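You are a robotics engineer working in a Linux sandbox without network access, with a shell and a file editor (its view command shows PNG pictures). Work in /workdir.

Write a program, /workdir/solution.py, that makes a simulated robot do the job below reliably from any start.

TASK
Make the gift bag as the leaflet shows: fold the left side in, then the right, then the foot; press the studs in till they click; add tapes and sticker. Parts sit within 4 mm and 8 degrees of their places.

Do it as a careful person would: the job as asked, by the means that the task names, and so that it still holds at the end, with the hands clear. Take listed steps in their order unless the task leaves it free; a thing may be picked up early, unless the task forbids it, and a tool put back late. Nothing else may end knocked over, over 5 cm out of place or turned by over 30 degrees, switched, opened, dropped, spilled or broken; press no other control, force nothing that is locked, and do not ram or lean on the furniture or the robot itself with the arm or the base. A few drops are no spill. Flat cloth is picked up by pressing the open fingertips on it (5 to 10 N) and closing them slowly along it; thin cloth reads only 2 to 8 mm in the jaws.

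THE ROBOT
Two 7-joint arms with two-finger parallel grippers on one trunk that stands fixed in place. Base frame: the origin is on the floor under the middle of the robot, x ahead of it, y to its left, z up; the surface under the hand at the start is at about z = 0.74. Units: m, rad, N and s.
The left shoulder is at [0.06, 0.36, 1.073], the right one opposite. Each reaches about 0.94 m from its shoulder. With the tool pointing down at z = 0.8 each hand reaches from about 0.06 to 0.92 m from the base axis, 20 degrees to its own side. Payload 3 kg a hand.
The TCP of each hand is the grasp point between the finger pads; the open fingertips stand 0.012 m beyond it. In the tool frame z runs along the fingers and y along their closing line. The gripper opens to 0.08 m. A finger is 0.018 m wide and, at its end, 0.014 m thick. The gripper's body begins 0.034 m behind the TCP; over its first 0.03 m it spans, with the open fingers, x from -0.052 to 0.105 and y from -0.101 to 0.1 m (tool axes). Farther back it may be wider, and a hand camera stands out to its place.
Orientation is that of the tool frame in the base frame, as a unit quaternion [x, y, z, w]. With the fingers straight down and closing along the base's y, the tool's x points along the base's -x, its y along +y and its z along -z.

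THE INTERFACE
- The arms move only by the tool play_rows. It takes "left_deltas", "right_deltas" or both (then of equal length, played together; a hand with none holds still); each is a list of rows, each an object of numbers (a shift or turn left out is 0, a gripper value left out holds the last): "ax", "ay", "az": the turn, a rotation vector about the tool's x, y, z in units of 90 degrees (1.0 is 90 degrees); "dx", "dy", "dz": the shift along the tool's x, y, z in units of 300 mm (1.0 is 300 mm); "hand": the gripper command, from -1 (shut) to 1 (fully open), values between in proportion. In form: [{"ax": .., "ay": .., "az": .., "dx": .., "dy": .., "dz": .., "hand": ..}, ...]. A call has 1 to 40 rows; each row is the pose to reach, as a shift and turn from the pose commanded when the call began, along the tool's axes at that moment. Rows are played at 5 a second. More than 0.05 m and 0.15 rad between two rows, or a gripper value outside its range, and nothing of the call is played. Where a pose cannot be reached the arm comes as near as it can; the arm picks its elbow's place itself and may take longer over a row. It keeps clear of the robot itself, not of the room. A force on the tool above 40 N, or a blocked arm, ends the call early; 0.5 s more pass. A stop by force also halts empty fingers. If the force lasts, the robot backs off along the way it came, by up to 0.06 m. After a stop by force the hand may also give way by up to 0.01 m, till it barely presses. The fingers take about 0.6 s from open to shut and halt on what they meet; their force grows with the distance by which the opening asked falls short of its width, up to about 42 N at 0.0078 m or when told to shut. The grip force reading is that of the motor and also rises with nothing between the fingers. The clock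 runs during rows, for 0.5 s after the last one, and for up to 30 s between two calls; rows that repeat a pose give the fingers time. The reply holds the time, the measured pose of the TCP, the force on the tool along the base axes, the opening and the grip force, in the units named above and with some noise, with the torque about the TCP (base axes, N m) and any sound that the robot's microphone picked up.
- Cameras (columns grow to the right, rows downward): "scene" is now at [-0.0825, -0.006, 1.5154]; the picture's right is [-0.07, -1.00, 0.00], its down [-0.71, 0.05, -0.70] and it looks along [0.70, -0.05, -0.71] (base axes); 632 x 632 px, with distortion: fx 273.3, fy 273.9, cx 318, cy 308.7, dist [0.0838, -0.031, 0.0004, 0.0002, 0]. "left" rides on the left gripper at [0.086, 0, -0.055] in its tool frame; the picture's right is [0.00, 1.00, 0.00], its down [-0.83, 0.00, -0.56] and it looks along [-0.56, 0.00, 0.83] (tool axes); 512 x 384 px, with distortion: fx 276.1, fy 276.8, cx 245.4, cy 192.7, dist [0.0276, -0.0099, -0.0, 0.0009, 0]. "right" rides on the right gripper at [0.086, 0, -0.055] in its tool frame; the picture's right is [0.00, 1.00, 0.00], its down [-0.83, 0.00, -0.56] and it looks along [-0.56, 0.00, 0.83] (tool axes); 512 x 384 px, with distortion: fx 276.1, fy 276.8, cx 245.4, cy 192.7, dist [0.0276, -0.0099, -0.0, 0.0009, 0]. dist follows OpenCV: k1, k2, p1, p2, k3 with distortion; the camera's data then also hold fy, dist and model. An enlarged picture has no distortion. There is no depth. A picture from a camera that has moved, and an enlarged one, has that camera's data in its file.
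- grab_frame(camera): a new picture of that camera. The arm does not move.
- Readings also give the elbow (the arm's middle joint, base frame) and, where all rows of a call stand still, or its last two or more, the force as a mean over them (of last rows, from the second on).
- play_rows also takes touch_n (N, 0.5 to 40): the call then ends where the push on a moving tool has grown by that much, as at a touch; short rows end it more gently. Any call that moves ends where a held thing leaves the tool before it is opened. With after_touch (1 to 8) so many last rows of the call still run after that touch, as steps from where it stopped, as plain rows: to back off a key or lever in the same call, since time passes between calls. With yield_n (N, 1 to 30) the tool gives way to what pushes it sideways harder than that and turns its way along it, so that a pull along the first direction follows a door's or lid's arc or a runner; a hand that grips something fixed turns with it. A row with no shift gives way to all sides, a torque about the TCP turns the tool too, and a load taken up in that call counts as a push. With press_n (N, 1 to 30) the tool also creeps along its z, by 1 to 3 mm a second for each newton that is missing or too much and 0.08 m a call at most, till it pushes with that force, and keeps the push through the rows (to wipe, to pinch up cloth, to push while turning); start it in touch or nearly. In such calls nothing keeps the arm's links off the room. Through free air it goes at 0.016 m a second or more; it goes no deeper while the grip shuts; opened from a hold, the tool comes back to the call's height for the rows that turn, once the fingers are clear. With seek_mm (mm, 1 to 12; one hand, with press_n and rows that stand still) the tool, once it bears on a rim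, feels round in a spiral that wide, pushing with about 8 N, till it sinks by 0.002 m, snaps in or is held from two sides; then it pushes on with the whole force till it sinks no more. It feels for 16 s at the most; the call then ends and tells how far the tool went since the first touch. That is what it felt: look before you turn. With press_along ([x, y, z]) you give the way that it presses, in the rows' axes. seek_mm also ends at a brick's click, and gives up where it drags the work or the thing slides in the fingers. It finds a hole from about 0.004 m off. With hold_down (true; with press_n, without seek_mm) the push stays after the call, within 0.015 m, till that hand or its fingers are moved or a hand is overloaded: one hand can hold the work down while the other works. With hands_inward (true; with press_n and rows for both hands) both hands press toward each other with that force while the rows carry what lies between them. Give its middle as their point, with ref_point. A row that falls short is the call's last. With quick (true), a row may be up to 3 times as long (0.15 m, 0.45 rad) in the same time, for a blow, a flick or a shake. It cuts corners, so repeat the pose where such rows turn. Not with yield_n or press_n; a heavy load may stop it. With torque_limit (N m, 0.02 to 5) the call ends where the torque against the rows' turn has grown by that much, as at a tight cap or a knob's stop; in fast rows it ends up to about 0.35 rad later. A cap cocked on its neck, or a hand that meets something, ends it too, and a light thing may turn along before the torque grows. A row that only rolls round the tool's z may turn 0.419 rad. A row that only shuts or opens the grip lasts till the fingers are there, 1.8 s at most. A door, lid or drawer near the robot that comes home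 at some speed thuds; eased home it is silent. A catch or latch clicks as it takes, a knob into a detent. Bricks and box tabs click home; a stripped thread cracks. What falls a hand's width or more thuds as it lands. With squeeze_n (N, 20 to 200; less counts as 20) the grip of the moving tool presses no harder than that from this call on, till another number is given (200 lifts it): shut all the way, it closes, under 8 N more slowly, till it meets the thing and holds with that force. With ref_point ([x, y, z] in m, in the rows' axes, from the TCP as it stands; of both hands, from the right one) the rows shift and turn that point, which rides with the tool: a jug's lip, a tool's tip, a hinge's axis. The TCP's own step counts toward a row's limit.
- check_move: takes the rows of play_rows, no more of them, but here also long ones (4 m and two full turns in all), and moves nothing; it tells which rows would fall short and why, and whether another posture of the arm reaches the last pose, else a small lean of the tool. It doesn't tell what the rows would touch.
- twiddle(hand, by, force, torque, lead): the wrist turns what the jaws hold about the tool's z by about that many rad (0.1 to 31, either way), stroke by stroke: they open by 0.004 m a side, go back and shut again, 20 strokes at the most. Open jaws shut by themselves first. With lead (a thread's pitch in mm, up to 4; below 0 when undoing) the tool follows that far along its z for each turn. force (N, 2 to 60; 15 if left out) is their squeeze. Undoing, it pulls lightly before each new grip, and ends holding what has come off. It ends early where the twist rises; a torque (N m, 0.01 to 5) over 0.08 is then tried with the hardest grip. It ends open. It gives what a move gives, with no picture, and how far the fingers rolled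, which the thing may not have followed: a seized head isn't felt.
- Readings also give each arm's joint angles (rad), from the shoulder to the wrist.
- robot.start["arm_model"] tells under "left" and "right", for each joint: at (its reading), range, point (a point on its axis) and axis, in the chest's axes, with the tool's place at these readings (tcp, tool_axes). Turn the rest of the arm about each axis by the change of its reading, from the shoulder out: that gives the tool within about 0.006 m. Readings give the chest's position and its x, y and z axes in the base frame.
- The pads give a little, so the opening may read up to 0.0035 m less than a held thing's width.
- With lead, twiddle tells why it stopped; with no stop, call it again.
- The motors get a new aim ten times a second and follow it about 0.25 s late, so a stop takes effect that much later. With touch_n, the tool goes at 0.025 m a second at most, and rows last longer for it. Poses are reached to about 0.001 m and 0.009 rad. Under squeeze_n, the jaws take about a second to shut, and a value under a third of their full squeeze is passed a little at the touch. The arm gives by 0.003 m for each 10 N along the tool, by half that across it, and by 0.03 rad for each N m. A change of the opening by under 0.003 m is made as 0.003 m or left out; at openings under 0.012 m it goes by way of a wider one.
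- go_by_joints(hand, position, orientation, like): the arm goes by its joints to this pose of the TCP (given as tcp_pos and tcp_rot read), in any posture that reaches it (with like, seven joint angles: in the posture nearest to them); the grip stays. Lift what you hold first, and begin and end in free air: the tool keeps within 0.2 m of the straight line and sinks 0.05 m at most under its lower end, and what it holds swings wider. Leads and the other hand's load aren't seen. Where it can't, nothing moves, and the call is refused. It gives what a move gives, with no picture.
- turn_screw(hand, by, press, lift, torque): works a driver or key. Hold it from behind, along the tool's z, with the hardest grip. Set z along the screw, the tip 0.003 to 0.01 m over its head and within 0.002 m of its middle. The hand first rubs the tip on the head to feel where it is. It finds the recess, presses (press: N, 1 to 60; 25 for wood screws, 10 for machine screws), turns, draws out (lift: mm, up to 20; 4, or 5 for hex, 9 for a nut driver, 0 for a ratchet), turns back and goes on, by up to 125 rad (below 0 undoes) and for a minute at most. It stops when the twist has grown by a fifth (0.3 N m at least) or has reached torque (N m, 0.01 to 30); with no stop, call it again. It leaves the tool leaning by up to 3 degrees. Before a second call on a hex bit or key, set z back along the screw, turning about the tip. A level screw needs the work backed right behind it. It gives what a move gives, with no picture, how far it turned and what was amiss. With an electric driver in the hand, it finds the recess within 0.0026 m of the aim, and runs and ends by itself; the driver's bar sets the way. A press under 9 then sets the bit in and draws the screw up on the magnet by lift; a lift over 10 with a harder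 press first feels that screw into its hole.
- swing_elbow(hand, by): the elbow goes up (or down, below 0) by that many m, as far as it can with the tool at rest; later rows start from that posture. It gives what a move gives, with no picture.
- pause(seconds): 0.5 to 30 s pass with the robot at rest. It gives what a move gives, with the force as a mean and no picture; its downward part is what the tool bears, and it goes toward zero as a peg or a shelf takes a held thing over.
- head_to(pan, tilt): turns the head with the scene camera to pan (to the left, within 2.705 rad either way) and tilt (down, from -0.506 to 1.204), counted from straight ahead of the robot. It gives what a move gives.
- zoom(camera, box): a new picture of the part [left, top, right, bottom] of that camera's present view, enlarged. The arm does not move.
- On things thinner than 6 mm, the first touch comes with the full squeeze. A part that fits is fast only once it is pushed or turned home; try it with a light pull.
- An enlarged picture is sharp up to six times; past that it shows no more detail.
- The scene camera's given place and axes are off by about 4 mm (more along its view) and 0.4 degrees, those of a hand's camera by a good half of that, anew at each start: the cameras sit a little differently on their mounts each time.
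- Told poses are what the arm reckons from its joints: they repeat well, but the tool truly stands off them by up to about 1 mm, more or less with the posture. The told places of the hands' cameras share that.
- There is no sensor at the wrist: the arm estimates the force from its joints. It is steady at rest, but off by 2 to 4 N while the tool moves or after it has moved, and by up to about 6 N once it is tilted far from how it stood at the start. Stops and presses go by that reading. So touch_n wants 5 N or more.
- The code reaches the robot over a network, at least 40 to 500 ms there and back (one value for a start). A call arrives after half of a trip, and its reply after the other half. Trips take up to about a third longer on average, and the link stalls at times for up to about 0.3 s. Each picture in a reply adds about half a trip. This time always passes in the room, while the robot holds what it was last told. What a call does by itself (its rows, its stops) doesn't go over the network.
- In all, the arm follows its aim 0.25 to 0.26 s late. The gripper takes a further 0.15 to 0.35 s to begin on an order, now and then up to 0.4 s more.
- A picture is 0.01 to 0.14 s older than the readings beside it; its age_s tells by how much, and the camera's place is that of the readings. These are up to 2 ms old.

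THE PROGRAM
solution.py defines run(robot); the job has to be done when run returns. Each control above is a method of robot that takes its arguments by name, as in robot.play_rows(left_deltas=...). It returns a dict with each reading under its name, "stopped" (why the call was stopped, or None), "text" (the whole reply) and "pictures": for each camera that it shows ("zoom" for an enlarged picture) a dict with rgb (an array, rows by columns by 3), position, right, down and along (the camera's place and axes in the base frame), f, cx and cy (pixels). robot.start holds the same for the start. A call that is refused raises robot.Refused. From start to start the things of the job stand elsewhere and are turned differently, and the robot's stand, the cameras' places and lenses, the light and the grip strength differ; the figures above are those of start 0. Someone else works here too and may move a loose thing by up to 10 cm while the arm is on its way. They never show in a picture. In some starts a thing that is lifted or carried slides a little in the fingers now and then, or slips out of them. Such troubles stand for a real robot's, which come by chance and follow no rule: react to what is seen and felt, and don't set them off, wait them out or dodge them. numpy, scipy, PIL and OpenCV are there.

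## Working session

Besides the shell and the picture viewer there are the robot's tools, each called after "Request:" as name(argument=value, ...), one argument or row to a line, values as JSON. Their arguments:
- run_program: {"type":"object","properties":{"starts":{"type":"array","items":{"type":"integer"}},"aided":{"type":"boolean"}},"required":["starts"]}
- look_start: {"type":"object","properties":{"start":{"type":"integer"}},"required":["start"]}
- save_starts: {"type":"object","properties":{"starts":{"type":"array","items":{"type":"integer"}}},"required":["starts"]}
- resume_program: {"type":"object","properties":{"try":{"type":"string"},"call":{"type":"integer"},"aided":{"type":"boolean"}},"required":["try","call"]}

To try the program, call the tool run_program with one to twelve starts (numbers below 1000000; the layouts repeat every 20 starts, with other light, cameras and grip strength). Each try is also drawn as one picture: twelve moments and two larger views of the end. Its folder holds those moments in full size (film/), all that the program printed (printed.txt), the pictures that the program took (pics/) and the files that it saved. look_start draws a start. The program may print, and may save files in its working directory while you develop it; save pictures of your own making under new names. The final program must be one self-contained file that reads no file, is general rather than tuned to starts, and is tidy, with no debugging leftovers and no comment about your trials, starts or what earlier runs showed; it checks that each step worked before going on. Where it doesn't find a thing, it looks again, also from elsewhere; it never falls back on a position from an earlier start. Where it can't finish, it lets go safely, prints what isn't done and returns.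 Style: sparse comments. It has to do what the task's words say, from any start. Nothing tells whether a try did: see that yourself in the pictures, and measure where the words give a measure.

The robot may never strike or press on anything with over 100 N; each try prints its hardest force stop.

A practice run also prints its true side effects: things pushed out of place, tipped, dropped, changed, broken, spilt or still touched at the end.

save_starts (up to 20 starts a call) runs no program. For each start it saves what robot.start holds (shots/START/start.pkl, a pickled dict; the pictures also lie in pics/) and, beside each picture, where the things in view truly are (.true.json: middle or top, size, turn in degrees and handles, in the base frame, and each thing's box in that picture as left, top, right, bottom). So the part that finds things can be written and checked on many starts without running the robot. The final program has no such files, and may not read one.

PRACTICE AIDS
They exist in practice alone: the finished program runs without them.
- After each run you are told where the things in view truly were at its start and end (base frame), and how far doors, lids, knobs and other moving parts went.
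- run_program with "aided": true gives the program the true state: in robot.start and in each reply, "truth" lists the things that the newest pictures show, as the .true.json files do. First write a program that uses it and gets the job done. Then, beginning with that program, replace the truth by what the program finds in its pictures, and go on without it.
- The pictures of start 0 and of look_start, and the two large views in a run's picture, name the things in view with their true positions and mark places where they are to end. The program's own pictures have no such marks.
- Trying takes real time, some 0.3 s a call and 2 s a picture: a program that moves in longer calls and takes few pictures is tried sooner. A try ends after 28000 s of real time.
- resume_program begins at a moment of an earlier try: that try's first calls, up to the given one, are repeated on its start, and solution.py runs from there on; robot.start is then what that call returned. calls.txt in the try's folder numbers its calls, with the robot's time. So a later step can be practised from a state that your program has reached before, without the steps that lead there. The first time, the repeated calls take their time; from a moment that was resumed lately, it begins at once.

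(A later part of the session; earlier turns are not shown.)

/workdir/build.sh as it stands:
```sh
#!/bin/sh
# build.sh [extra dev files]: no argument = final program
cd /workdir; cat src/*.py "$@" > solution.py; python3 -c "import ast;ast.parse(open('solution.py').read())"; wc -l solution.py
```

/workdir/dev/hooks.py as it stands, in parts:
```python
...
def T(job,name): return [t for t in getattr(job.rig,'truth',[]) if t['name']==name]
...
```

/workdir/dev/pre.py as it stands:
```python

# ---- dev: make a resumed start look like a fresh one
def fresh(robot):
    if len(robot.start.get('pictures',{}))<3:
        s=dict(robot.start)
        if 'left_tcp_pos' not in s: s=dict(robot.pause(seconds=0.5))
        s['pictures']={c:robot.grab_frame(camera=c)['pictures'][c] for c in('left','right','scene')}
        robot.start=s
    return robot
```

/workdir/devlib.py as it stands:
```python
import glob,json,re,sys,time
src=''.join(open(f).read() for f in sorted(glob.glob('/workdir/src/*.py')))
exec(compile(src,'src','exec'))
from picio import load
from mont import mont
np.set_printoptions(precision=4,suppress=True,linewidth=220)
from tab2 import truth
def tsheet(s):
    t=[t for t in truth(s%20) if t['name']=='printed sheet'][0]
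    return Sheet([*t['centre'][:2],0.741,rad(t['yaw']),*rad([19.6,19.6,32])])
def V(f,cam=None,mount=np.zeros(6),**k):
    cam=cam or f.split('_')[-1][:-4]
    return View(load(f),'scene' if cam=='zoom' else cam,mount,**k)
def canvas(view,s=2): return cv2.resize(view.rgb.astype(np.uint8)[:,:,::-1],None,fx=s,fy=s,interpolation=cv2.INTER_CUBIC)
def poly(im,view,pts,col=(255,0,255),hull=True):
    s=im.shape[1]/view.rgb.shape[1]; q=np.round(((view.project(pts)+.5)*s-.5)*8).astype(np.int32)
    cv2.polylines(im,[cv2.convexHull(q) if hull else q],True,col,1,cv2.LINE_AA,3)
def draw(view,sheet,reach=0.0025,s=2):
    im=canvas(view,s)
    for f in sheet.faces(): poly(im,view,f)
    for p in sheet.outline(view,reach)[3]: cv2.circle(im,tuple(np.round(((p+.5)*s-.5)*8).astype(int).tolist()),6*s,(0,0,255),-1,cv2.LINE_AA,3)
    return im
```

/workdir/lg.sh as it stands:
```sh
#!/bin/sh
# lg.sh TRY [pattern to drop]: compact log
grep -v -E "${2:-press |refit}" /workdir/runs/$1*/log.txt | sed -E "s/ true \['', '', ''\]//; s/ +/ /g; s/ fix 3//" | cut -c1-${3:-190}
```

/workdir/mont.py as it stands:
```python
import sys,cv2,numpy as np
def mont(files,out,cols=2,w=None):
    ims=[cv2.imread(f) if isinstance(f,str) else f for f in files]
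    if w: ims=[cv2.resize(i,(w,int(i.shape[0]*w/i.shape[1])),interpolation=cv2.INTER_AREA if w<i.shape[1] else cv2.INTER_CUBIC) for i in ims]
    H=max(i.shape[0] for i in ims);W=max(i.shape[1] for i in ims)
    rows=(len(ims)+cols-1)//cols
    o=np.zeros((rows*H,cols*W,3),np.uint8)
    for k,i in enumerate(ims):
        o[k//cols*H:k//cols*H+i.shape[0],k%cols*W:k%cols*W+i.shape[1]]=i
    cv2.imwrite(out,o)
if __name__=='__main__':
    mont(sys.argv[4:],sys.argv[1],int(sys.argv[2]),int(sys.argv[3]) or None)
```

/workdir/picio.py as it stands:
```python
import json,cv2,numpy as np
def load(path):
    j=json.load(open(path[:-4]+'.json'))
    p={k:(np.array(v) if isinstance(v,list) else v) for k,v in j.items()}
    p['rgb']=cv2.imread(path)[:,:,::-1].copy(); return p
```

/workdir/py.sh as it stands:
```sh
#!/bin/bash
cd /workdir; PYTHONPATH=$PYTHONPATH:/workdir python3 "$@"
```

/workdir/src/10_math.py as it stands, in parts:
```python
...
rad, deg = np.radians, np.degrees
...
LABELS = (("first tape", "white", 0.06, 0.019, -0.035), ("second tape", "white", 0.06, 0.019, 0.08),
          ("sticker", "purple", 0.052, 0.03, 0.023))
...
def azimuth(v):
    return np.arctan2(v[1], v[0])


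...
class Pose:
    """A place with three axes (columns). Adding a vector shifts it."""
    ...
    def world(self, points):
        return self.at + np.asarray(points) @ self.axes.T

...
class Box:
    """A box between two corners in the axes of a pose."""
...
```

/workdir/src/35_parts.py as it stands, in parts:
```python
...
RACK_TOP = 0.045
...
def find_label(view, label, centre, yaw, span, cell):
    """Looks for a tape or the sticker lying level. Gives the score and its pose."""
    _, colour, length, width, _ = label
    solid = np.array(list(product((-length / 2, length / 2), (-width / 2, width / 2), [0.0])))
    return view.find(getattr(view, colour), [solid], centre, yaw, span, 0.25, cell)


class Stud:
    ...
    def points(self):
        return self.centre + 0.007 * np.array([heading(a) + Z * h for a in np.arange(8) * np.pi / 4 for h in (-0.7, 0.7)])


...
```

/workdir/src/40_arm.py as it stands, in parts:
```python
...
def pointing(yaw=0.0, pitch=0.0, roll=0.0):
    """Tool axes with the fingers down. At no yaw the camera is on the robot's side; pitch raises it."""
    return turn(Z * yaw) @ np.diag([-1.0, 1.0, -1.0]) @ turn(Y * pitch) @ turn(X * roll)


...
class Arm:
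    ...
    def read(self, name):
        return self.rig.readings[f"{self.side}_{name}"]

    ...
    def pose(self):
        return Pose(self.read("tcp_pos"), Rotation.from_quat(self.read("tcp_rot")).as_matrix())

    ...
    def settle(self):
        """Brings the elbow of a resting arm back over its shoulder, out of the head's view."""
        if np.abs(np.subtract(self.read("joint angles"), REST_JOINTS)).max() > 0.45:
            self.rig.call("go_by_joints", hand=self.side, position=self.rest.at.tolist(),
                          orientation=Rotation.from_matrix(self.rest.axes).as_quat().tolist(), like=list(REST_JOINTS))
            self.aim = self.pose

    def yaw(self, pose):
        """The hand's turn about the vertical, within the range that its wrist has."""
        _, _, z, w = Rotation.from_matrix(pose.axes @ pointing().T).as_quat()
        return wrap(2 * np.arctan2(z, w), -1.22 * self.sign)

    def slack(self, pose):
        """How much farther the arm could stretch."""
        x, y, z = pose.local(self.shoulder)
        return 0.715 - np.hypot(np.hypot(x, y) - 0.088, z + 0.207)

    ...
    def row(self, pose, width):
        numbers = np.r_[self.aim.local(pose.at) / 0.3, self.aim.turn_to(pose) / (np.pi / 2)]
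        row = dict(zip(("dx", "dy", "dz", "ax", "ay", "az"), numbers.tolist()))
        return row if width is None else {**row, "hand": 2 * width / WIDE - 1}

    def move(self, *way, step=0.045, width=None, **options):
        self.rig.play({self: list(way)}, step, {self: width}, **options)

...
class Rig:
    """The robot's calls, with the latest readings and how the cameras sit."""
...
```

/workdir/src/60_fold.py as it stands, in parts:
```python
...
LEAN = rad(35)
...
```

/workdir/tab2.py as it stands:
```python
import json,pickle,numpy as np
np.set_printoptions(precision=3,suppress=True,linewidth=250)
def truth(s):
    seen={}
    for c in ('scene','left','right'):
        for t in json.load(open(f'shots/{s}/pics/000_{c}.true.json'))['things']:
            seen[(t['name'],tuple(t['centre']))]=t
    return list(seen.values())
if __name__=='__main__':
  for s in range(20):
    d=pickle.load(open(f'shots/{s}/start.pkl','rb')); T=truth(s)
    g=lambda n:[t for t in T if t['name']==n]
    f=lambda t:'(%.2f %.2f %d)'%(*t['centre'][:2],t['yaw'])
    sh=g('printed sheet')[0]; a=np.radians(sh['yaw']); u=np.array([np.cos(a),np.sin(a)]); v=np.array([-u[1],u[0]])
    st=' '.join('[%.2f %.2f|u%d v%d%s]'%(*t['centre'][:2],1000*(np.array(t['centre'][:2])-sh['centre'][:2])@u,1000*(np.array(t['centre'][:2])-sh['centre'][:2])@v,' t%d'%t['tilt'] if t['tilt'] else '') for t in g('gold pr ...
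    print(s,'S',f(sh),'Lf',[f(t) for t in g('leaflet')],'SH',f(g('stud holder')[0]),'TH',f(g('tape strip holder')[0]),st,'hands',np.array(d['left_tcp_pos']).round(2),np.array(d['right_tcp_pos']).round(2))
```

```bash
cd /workdir; echo == 45; ./lg.sh 037_start45 "refit|free_shift \[0. 0. 0|survey" 170| head -24; ./lg.sh 037_start45 | grep label_err; echo == 46; ./lg.sh 037_start46 "refit|press" 200 | sed -n '/taking the first/,$p' | head -24; grep -h -B3 -A3 "!.*stopped" runs/037_start45/log.txt | cut -c1-200
```

```text
== 45
 0 0 >attempt finding the sheet
 18 29 calibrate S(0.414 0.028 -110) err [-0. 0.1 0.1] -0.0 ang [20. 20. 32.] true ['19.7', '19.7', '32.0'] mounts {'left': [0.39, -1.04, 2.58, 1.07, -3.51, 4.85], 'right
 18 29 >attempt folding the left side
 20 34 free_shift [-30. 0. 0.] cost 0.030 room -0.001
 20 34 free_shift [-10. 10. 0.] cost 0.014 room 0.016
 26 50 >fold 0
 26 50 free_shift [ 0. -10. 0.] cost 0.072 room 0.015
 32 61 press right want 14 load 15.4 depth 4.4 sunk 0.1
 ! 37 [] stopped in row 5 (left hand): the force on the tool passed its limit at 40 N (the readings are from after the stop); the commanded pose is now the measured one
 37 72 >recover 
 43 79 >fold 0
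 48 91 press right want 14 load 15.2 depth 3.6 sunk 0.1
 54 102 press left want 25 load 29.5 depth 8.2 sunk 0.4
 62 113 >attempt folding the right side
 63 113 >fold 1
 63 113 free_shift [ 0. 40. 0.] cost 0.040 room -0.007
 63 113 free_shift [ 0. 40. 0.] cost 0.040 room -0.007
 63 113 >drag [ 0. 40. 0.]
 69 127 press left want 15 load 16.4 depth 5.4 sunk -0.2
 78 144 press left want 14 load 15.9 depth 3.6 sunk -0.3
 84 155 press right want 25 load 29.2 depth 8.0 sunk -0.6
 91 165 >attempt folding the foot
 92 165 >fold 2
 98 180 press right want 14 load 16.7 depth 4.4 sunk -0.3
 191 328 label_error seen [ 1.5 -35.4] 0.0 true [(array([ 0.2, -34. , 5. ]), 0.0)]
 216 380 label_error seen [ 1. 81.5] 2.9 true [(array([ 0.1, 82.1, 4. ]), 0.0)]
 242 432 label_error seen [ 2.5 24.1] 1.7 true [(array([ 2.2, 24.1, 5. ]), 0.0)]
== 46
 212 332 >attempt taking the first tape
 215 337 survey S(0.497 -0.008 -89) err [ 2.6 -0.2 0.2] 0.3 ang [180. 180. 167.] studs []
 215 337 free_shift [0. 0. 0.] cost 0.000 room 0.028
 ! 220 [] stopped in row 1 (right hand): the force on the tool passed its limit at 40 N (the readings are from after the stop); the commanded pose is now the measured one
 220 346 >recover 
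 223 350 survey S(0.497 -0.008 -89) err [ 2.6 -0.2 0.2] 0.3 ang [180. 180. 167.] studs []
 224 350 survey S(0.497 -0.008 -89) err [ 2.6 -0.3 0.2] 0.3 ang [180. 180. 167.] studs []
 224 350 free_shift [0. 0. 0.] cost 0.000 room 0.028
 230 365 peel w 0.0002
 230 365 >attempt laying the first tape
 230 365 free_shift [0. 0. 0.] cost 0.000 room 0.028
 239 381 >attempt smoothing the first tape
 241 383 label_error seen [ 5. -36.1] 1.4 true [(array([ 5.4, -36.1, 4. ]), 0.0)]
 244 395 >attempt taking the second tape
 246 399 survey S(0.497 -0.029 -89) err [1.9 0.6 0.3] 0.2 ang [180. 180. 169.] studs []
 246 399 >recover 
 247 399 survey S(0.497 -0.030 -89) err [1.9 0.4 0.3] 0.3 ang [180. 180. 169.] studs []
 248 399 survey S(0.497 -0.030 -89) err [1.9 0.4 0.3] 0.2 ang [180. 180. 169.] studs []
 248 399 >recover 
 249 399 survey S(0.497 -0.030 -89) err [1.9 0.4 0.3] 0.3 ang [180. 180. 169.] studs []
 250 399 survey S(0.497 -0.030 -89) err [1.9 0.4 0.3] 0.2 ang [180. 180. 169.] studs []
 250 399 >recover 
 251 399 survey S(0.497 -0.030 -89) err [1.9 0.4 0.3] 0.3 ang [180. 180. 169.] studs []
 252 399 survey S(0.497 -0.030 -89) err [1.9 0.4 0.2] 0.2 ang [180. 180. 169.] studs []
  28    56  refit S(0.438 -0.004 -91) err [ 0.3 -0.9  0. ] 0.2 ang [20. 18. 27.] true ['19.7', '19.0', '32.0']
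  32    61  press right want 14 load 15.4 depth 4.4 sunk 0.1
  33    61  refit S(0.439 -0.000 -91) err [0.3 2.6 0. ] 0.3 ang [20. 18. 28.] true ['19.7', '19.0', '32.0']
   ! 37 [] stopped in row 5 (left hand): the force on the tool passed its limit at 40 N (the readings are from after the stop); the commanded pose is now the measured one
  37    72 >recover 
  42    79  survey S(0.439 -0.005 -91) err [-0.2  1.  -0. ] 0.2 ang [93. 19. 32.] true ['', '', ''] studs [[313, 186], [348, 223], [486, 221]] fix 3
  43    79  survey S(0.439 -0.005 -91) err [-0.  1. -0.] 0.2 ang [93. 18. 32.] true ['', '', ''] studs [[313, 186], [347, 223], [486, 221]] fix 3
```

```bash
cd /workdir; sed -n 213,230p runs/037_start46/calls.txt | tr '\n' ';'; ls runs/037_start46/pics | grep png | tail -26 | tr '\n' ' '; grep -h "out of reach" runs/037_start43/log.txt | head -2; grep -h "out of reach" runs/037_start42/log.txt | head -2
```

```text
213 335.5 s play_rows;214 337.4 s go_by_joints;215 337.5 s zoom;216 341.2 s play_rows;217 341.3 s grab_frame;218 343.4 s play_rows;219 344.8 s play_rows;220 346.2 s play_rows;221 347.8 s play_rows;222 350.4 s play_rows;223 350.4 s zoom;224 351.9 s zoom;225 356.2 s play_rows;226 356.3 s grab_frame;227 358.4 s play_rows;228 359.8 s play_rows;229 361.2 s play_rows;230 364.6 s play_rows;197_left.png 207_zoom.png 210_zoom.png 212_left.png 218_left.png 228_zoom.png 230_zoom.png 232_left.png 239_left.png 250_zoom.png 252_right.png 258_zoom.png 259_zoom.png 262_right.png 268_right.png 278_right.png 284_zoom.png 285_zoom.png 286_zoom.png 287_zoom.png 288_zoom.png 289_zoom.png 290_zoom.png 291_zoom.png 292_zoom.png 293_zoom.png    ! 54 ['left hand out of reach, approached as far as the arm can: row 9 (row 9: joint 2, 4 at its end (1 is at the shoulder); short by 0.034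 m and 0.0 rad)'] None
   ! 55 ['left hand out of reach, approached as far as the arm can: row 2 (row 2: joint 4 at its end (1 is at the shoulder); short by 0.024 m and 0.0 rad)'] None
   ! 55 ['right hand out of reach, approached as far as the arm can: row 10 (row 10: joint 2, 4 at its end (1 is at the shoulder); short by 0.031 m and 0.0 rad)'] None
   ! 56 ['right hand out of reach, approached as far as the arm can: row 2 (row 2: joint 2, 4 at its end (1 is at the shoulder); short by 0.012 m and 0.0 rad)'] None
```

```bash
cd /workdir; cat > /tmp/e.py <<'E'
from devlib import *
st=[s for s in map(eval,open('runs/037_start46/states.txt')) if 'taking the first' in s['step']][0]
m={k:np.array(v) for k,v in st['mounts'].items()}; T={k:np.array(v) for k,v in st['tints'].items()}
d='runs/037_start46/pics/'; ims=[]
a,b,c,e=st['fixtures']['tape holder']; rack=Pose(a,b); print(a,deg(azimuth(rack.axes[:,0])))
for s,h in(('250','252'),('259','262')):
    v=V(d+s+'_zoom.png',mount=m['scene'],tint=T['scene']); sc,p=find_label(v,LABELS[0],rack.world((-0.02,0,RACK_TOP)),azimuth(rack.axes[:,0]),0.08,0.001); print(sc,p.at,deg(azimuth(p.axes[:,0])))
    im=canvas(v,3); ims.append(im[700:1250,1150:1850])
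    v=V(d+h+'_right.png',mount=m['right'],tint=T['right']); sc,p=find_label(v,LABELS[0],p.at,azimuth(p.axes[:,0]),0.02,0.0004); print(sc,p.at,deg(azimuth(p.axes[:,0])))
    im=canvas(v,2); poly(im,v,Box(p,(-.03,-.0095,0),(.03,.0095,0)).points()); ims.append(im)
ims+=[cv2.imread(d+'268_right.png'),cv2.imread(d+'278_right.png')]
mont(ims,'/tmp/a.png',3,560)
E
./py.sh /tmp/e.py
```

```text
[0.534, -0.388, 0.7402359125302757] -124.3774677078494
0.6655444502830505 [ 0.537 -0.366  0.785] -124.3774677078494
0.5538324117660522 [ 0.539 -0.366  0.785] -124.3774677078494
0.6876125335693359 [ 0.487 -0.333  0.785] -124.3774677078494
0.6343361139297485 [ 0.489 -0.333  0.785] -124.3774677078494
```

View /tmp/a.png

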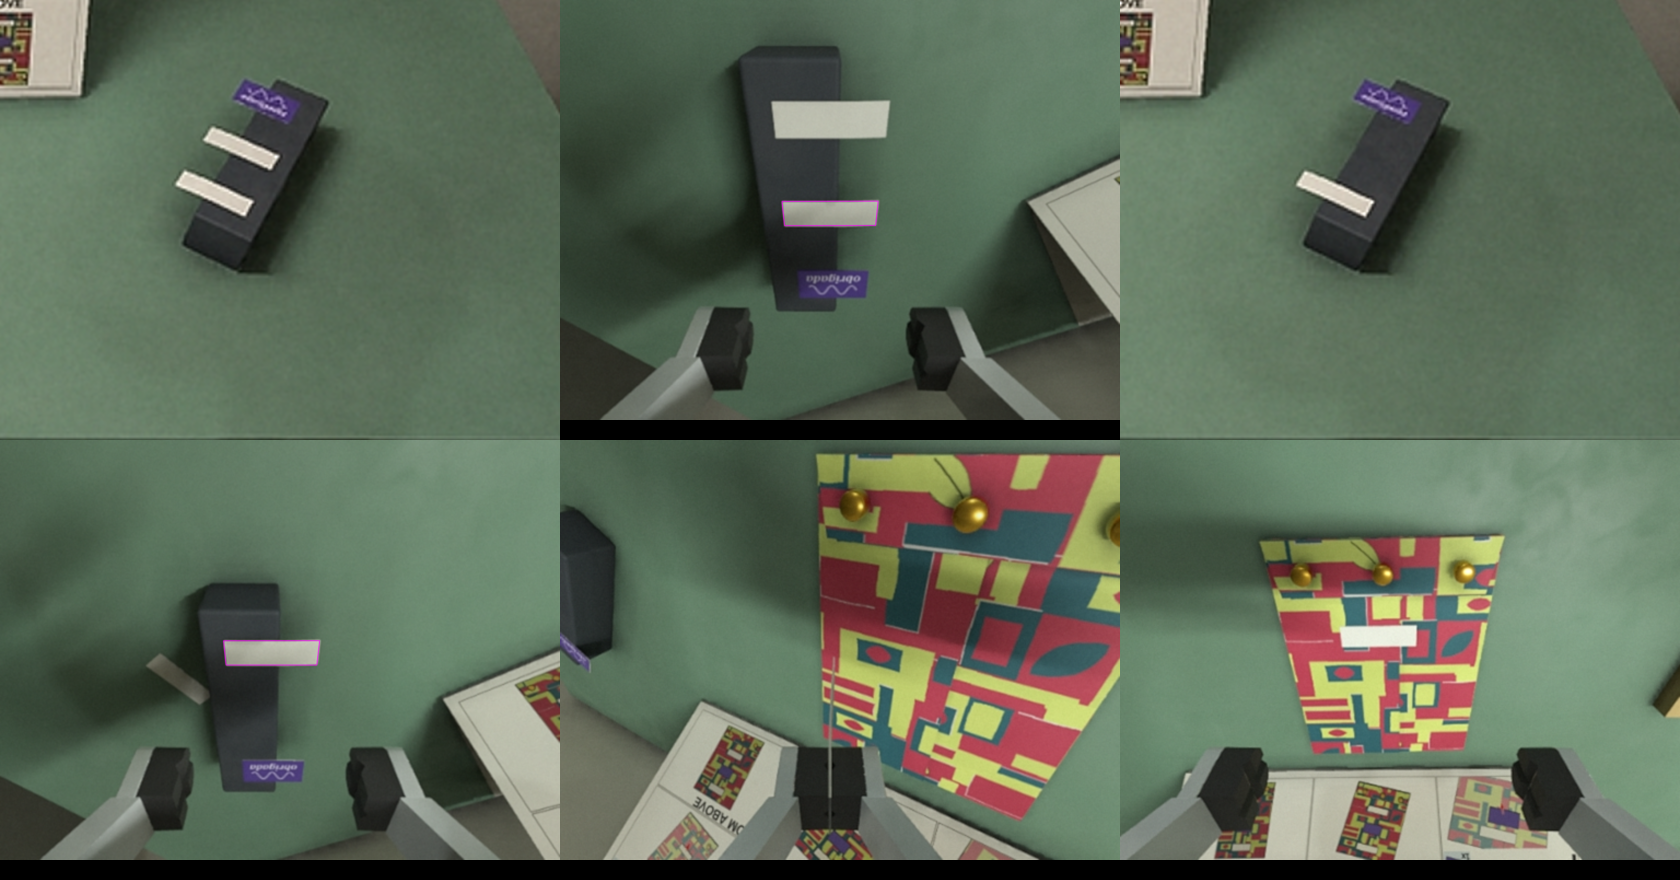

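```bash
cd /workdir; cat > /tmp/x.py <<'E'
def run(robot):
    np.set_printoptions(precision=3,suppress=True,linewidth=200)
    rig=Rig(fresh(robot)); a=rig.left
    print(a.read('joint angles'),a.pose.at,a.read('elbow'),0.715-a.slack(a.pose),deg(a.yaw(a.pose)))
    for b in rig.arms: b.move(b.aim+Z*0.1,b.rest); b.settle()
    def ok(arm,poses):
        r=robot.check_move(**{arm.side+'_deltas':[arm.row(p,None) for p in poses]})
        if 'every row is in reach' in r['text']: return '.'
        ok.last=r['text']; return 'X'
    for name,arm,axes in (('side',a,pointing(np.pi/2,LEAN)),('foot',a,pointing(np.pi*-1,LEAN)),('down',a,pointing())):
      for z in (0.76,0.87):
        print(name,z)
        for y in (0.35,0.28,0.2,0.1,0.0):
            print('  ',y,[ok(arm,[Pose((x,y,.9),pointing(arm.yaw(Pose(Z,axes))/2)) if name=='foot' else Pose((x+.05,y,.87),axes),Pose((x,y,z),axes)])+'%d'%(1000*(0.715-arm.slack(Pose((x,y,z),axes)))) for x in (0.26,0.3,0.34,0.38,0.42,0.46)])
    print(ok.last)
E
./build.sh dev/pre.py /tmp/x.py
```

```text
1527 solution.py
```

Request:
resume_program(
  try="037_start43",
  call=55,
  aided=true,
)

```text
start 43: the program ran to its end; ended at 175 s after 186 calls; force stops 0; side effects: none; picture: runs/038_start43/film.png
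truly, at the start (base frame, m): printed sheet middle [0.49, 0.015, 0.74], turned -109.0 degrees; white tape strip middle [0.368, -0.167, 0.785], turned -102.0 degrees; white tape strip middle [0.426, -0.18, 0.785], turned -102.0 degrees; purple sticker middle [0.49, -0.191, 0.786], turned -102.0 degrees; gold press stud middle [0.36, 0.357, 0.747], turned 167.0 degrees; leaflet middle [0.736, 0.011, 0.873], turned -90.0 degrees; stud holder middle [0.468, 0.29, 0.748], turned -90.0 degrees; printed sheet right flap middle [0.45, -0.102, 0.756], turned to 19.7 degrees (shut 180.0, open 0.0); tape strip holder middle [0.427, -0.2, 0.762], turned -102.0 degrees; printed sheet left flap middle [0.532, 0.131, 0.756], turned to 19.7 degrees (shut 180.0, open 0.0); printed sheet foot flap middle [0.369, 0.058, 0.751], turned to 32.0 degrees (shut 180.0, open 0.0)
truly, at the end (base frame, m): printed sheet middle [0.414, 0.087, 0.74], turned -90.0 degrees; white tape strip middle [0.368, -0.167, 0.785], turned -102.0 degrees; white tape strip middle [0.426, -0.18, 0.785], turned -102.0 degrees; purple sticker middle [0.49, -0.191, 0.786], turned -102.0 degrees; gold press stud middle [0.315, 0.262, 0.747], turned 33.0 degrees; gold press stud middle [0.36, 0.357, 0.747], turned 167.0 degrees; gold press stud middle [0.419, 0.36, 0.747], turned 81.0 degrees; stud holder middle [0.468, 0.29, 0.748], turned -90.0 degrees; printed sheet left flap middle [0.415, 0.211, 0.755], turned to 18.5 degrees (shut 180.0, open 0.0); tape strip holder middle [0.427, -0.2, 0.762], turned -102.0 degrees
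truly, parts that move: printed sheet right flap turns from 180 (shut) to 0 (open) degrees: 19.7 at the start, 19.1 to 19.7 on the way, 19.1 at the end; printed sheet left flap turns from 180 (shut) to 0 (open) degrees: 19.7 at the start, 18.5 to 19.7 on the way, 18.5 at the end; printed sheet foot flap turns from 180 (shut) to 0 (open) degrees: 32 at the start, 32 to 32 on the way, 32 at the end
[-0.651, -1.515, 1.548, 3.035, 1.541, 1.522, -0.543] [0.304 0.277 0.867] [-0.141, 0.103, 1.0929] 0.17113166928913204 0.0
side 0.76
   0.35 ['X183', '.214', '.246', '.280', '.315', '.351']
   0.28 ['X171', '.201', '.234', '.269', '.304', '.341']
   0.2 ['.183', '.211', '.241', '.274', '.309', '.345']
   0.1 ['.229', '.251', '.277', '.306', '.337', '.370']
   0.0 ['.293', '.311', '.334', '.359', '.386', '.416']
side 0.87
   0.35 ['X143', '.178', '.215', '.252', '.290', '.328']
   0.28 ['X118', 'X157', '.196', '.236', '.275', '.315']
   0.2 ['X123', 'X160', '.199', '.237', '.277', '.316']
   0.1 ['.172', '.202', '.234', '.269', '.304', '.341']
   0.0 ['.244', '.268', '.295', '.324', '.354', '.387']
foot 0.76
   0.35 ['X178', 'X199', 'X213', '.232', '.257', '.285']
   0.28 ['X164', 'X187', '.210', '.234', '.261', '.290']
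   0.2 ['X179', 'X200', '.224', '.250', '.278', '.307']
   0.1 ['.238', '.254', '.274', '.297', '.322', '.349']
   0.0 ['.317', '.330', '.346', '.365', '.386', '.410']
foot 0.87
   0.35 ['X83', 'X97', 'X122', '.154', '.188', '.225']
   0.28 ['X74', 'X100', 'X130', '.162', '.197', '.233']
   0.2 ['X108', 'X132', '.161', '.192', '.224', '.258']
   0.1 ['.191', '.208', '.229', '.254', '.281', '.310']
   0.0 ['.284', '.297', '.313', '.332', '.354', '.379']
down 0.76
   0.35 ['X154', '.185', '.219', '.255', '.292', '.329']
   0.28 ['X165', '.196', '.229', '.264', '.300', '.337']
   0.2 ['.198', '.226', '.257', '.289', '.323', '.358']
   0.1 ['.262', '.286', '.312', '.341', '.371', '.403']
   0.0 ['.340', '.360', '.383', '.407', '.434', '.462']
down 0.87
   0.35 ['X112', 'X152', '.192', '.232', '.272', '.312']
   0.28 ['X127', 'X165', '.203', '.241', '.280', '.319']
   0.2 ['X168', '.200', '.234', '.269', '.305', '.342']
   0.1 ['.240', '.265', '.294', '.324', '.356', '.389']
   0.0 ['.323', '.344', '.368', '.393', '.421', '.450']
left hand would fall short: row 2 (row 2: joint 4 at its end (1 is at the shoulder); short by 0.008 m and 0.0 rad; another posture of the arm reaches the last pose)
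```

```bash
cd /workdir && wc -l src/*.py && cat build.sh
```

```text
  136 src/10_math.py
  167 src/20_view.py
  195 src/30_sheet.py
  134 src/35_parts.py
  201 src/40_arm.py
  197 src/50_table.py
  141 src/55_loose.py
  104 src/60_fold.py
   76 src/70_studs.py
  152 src/80_tapes.py
 1503 total
#!/bin/sh
# build.sh [extra dev files]: no argument = final program
cd /workdir; cat src/*.py "$@" > solution.py; python3 -c "import ast;ast.parse(open('solution.py').read())"; wc -l solution.py
```

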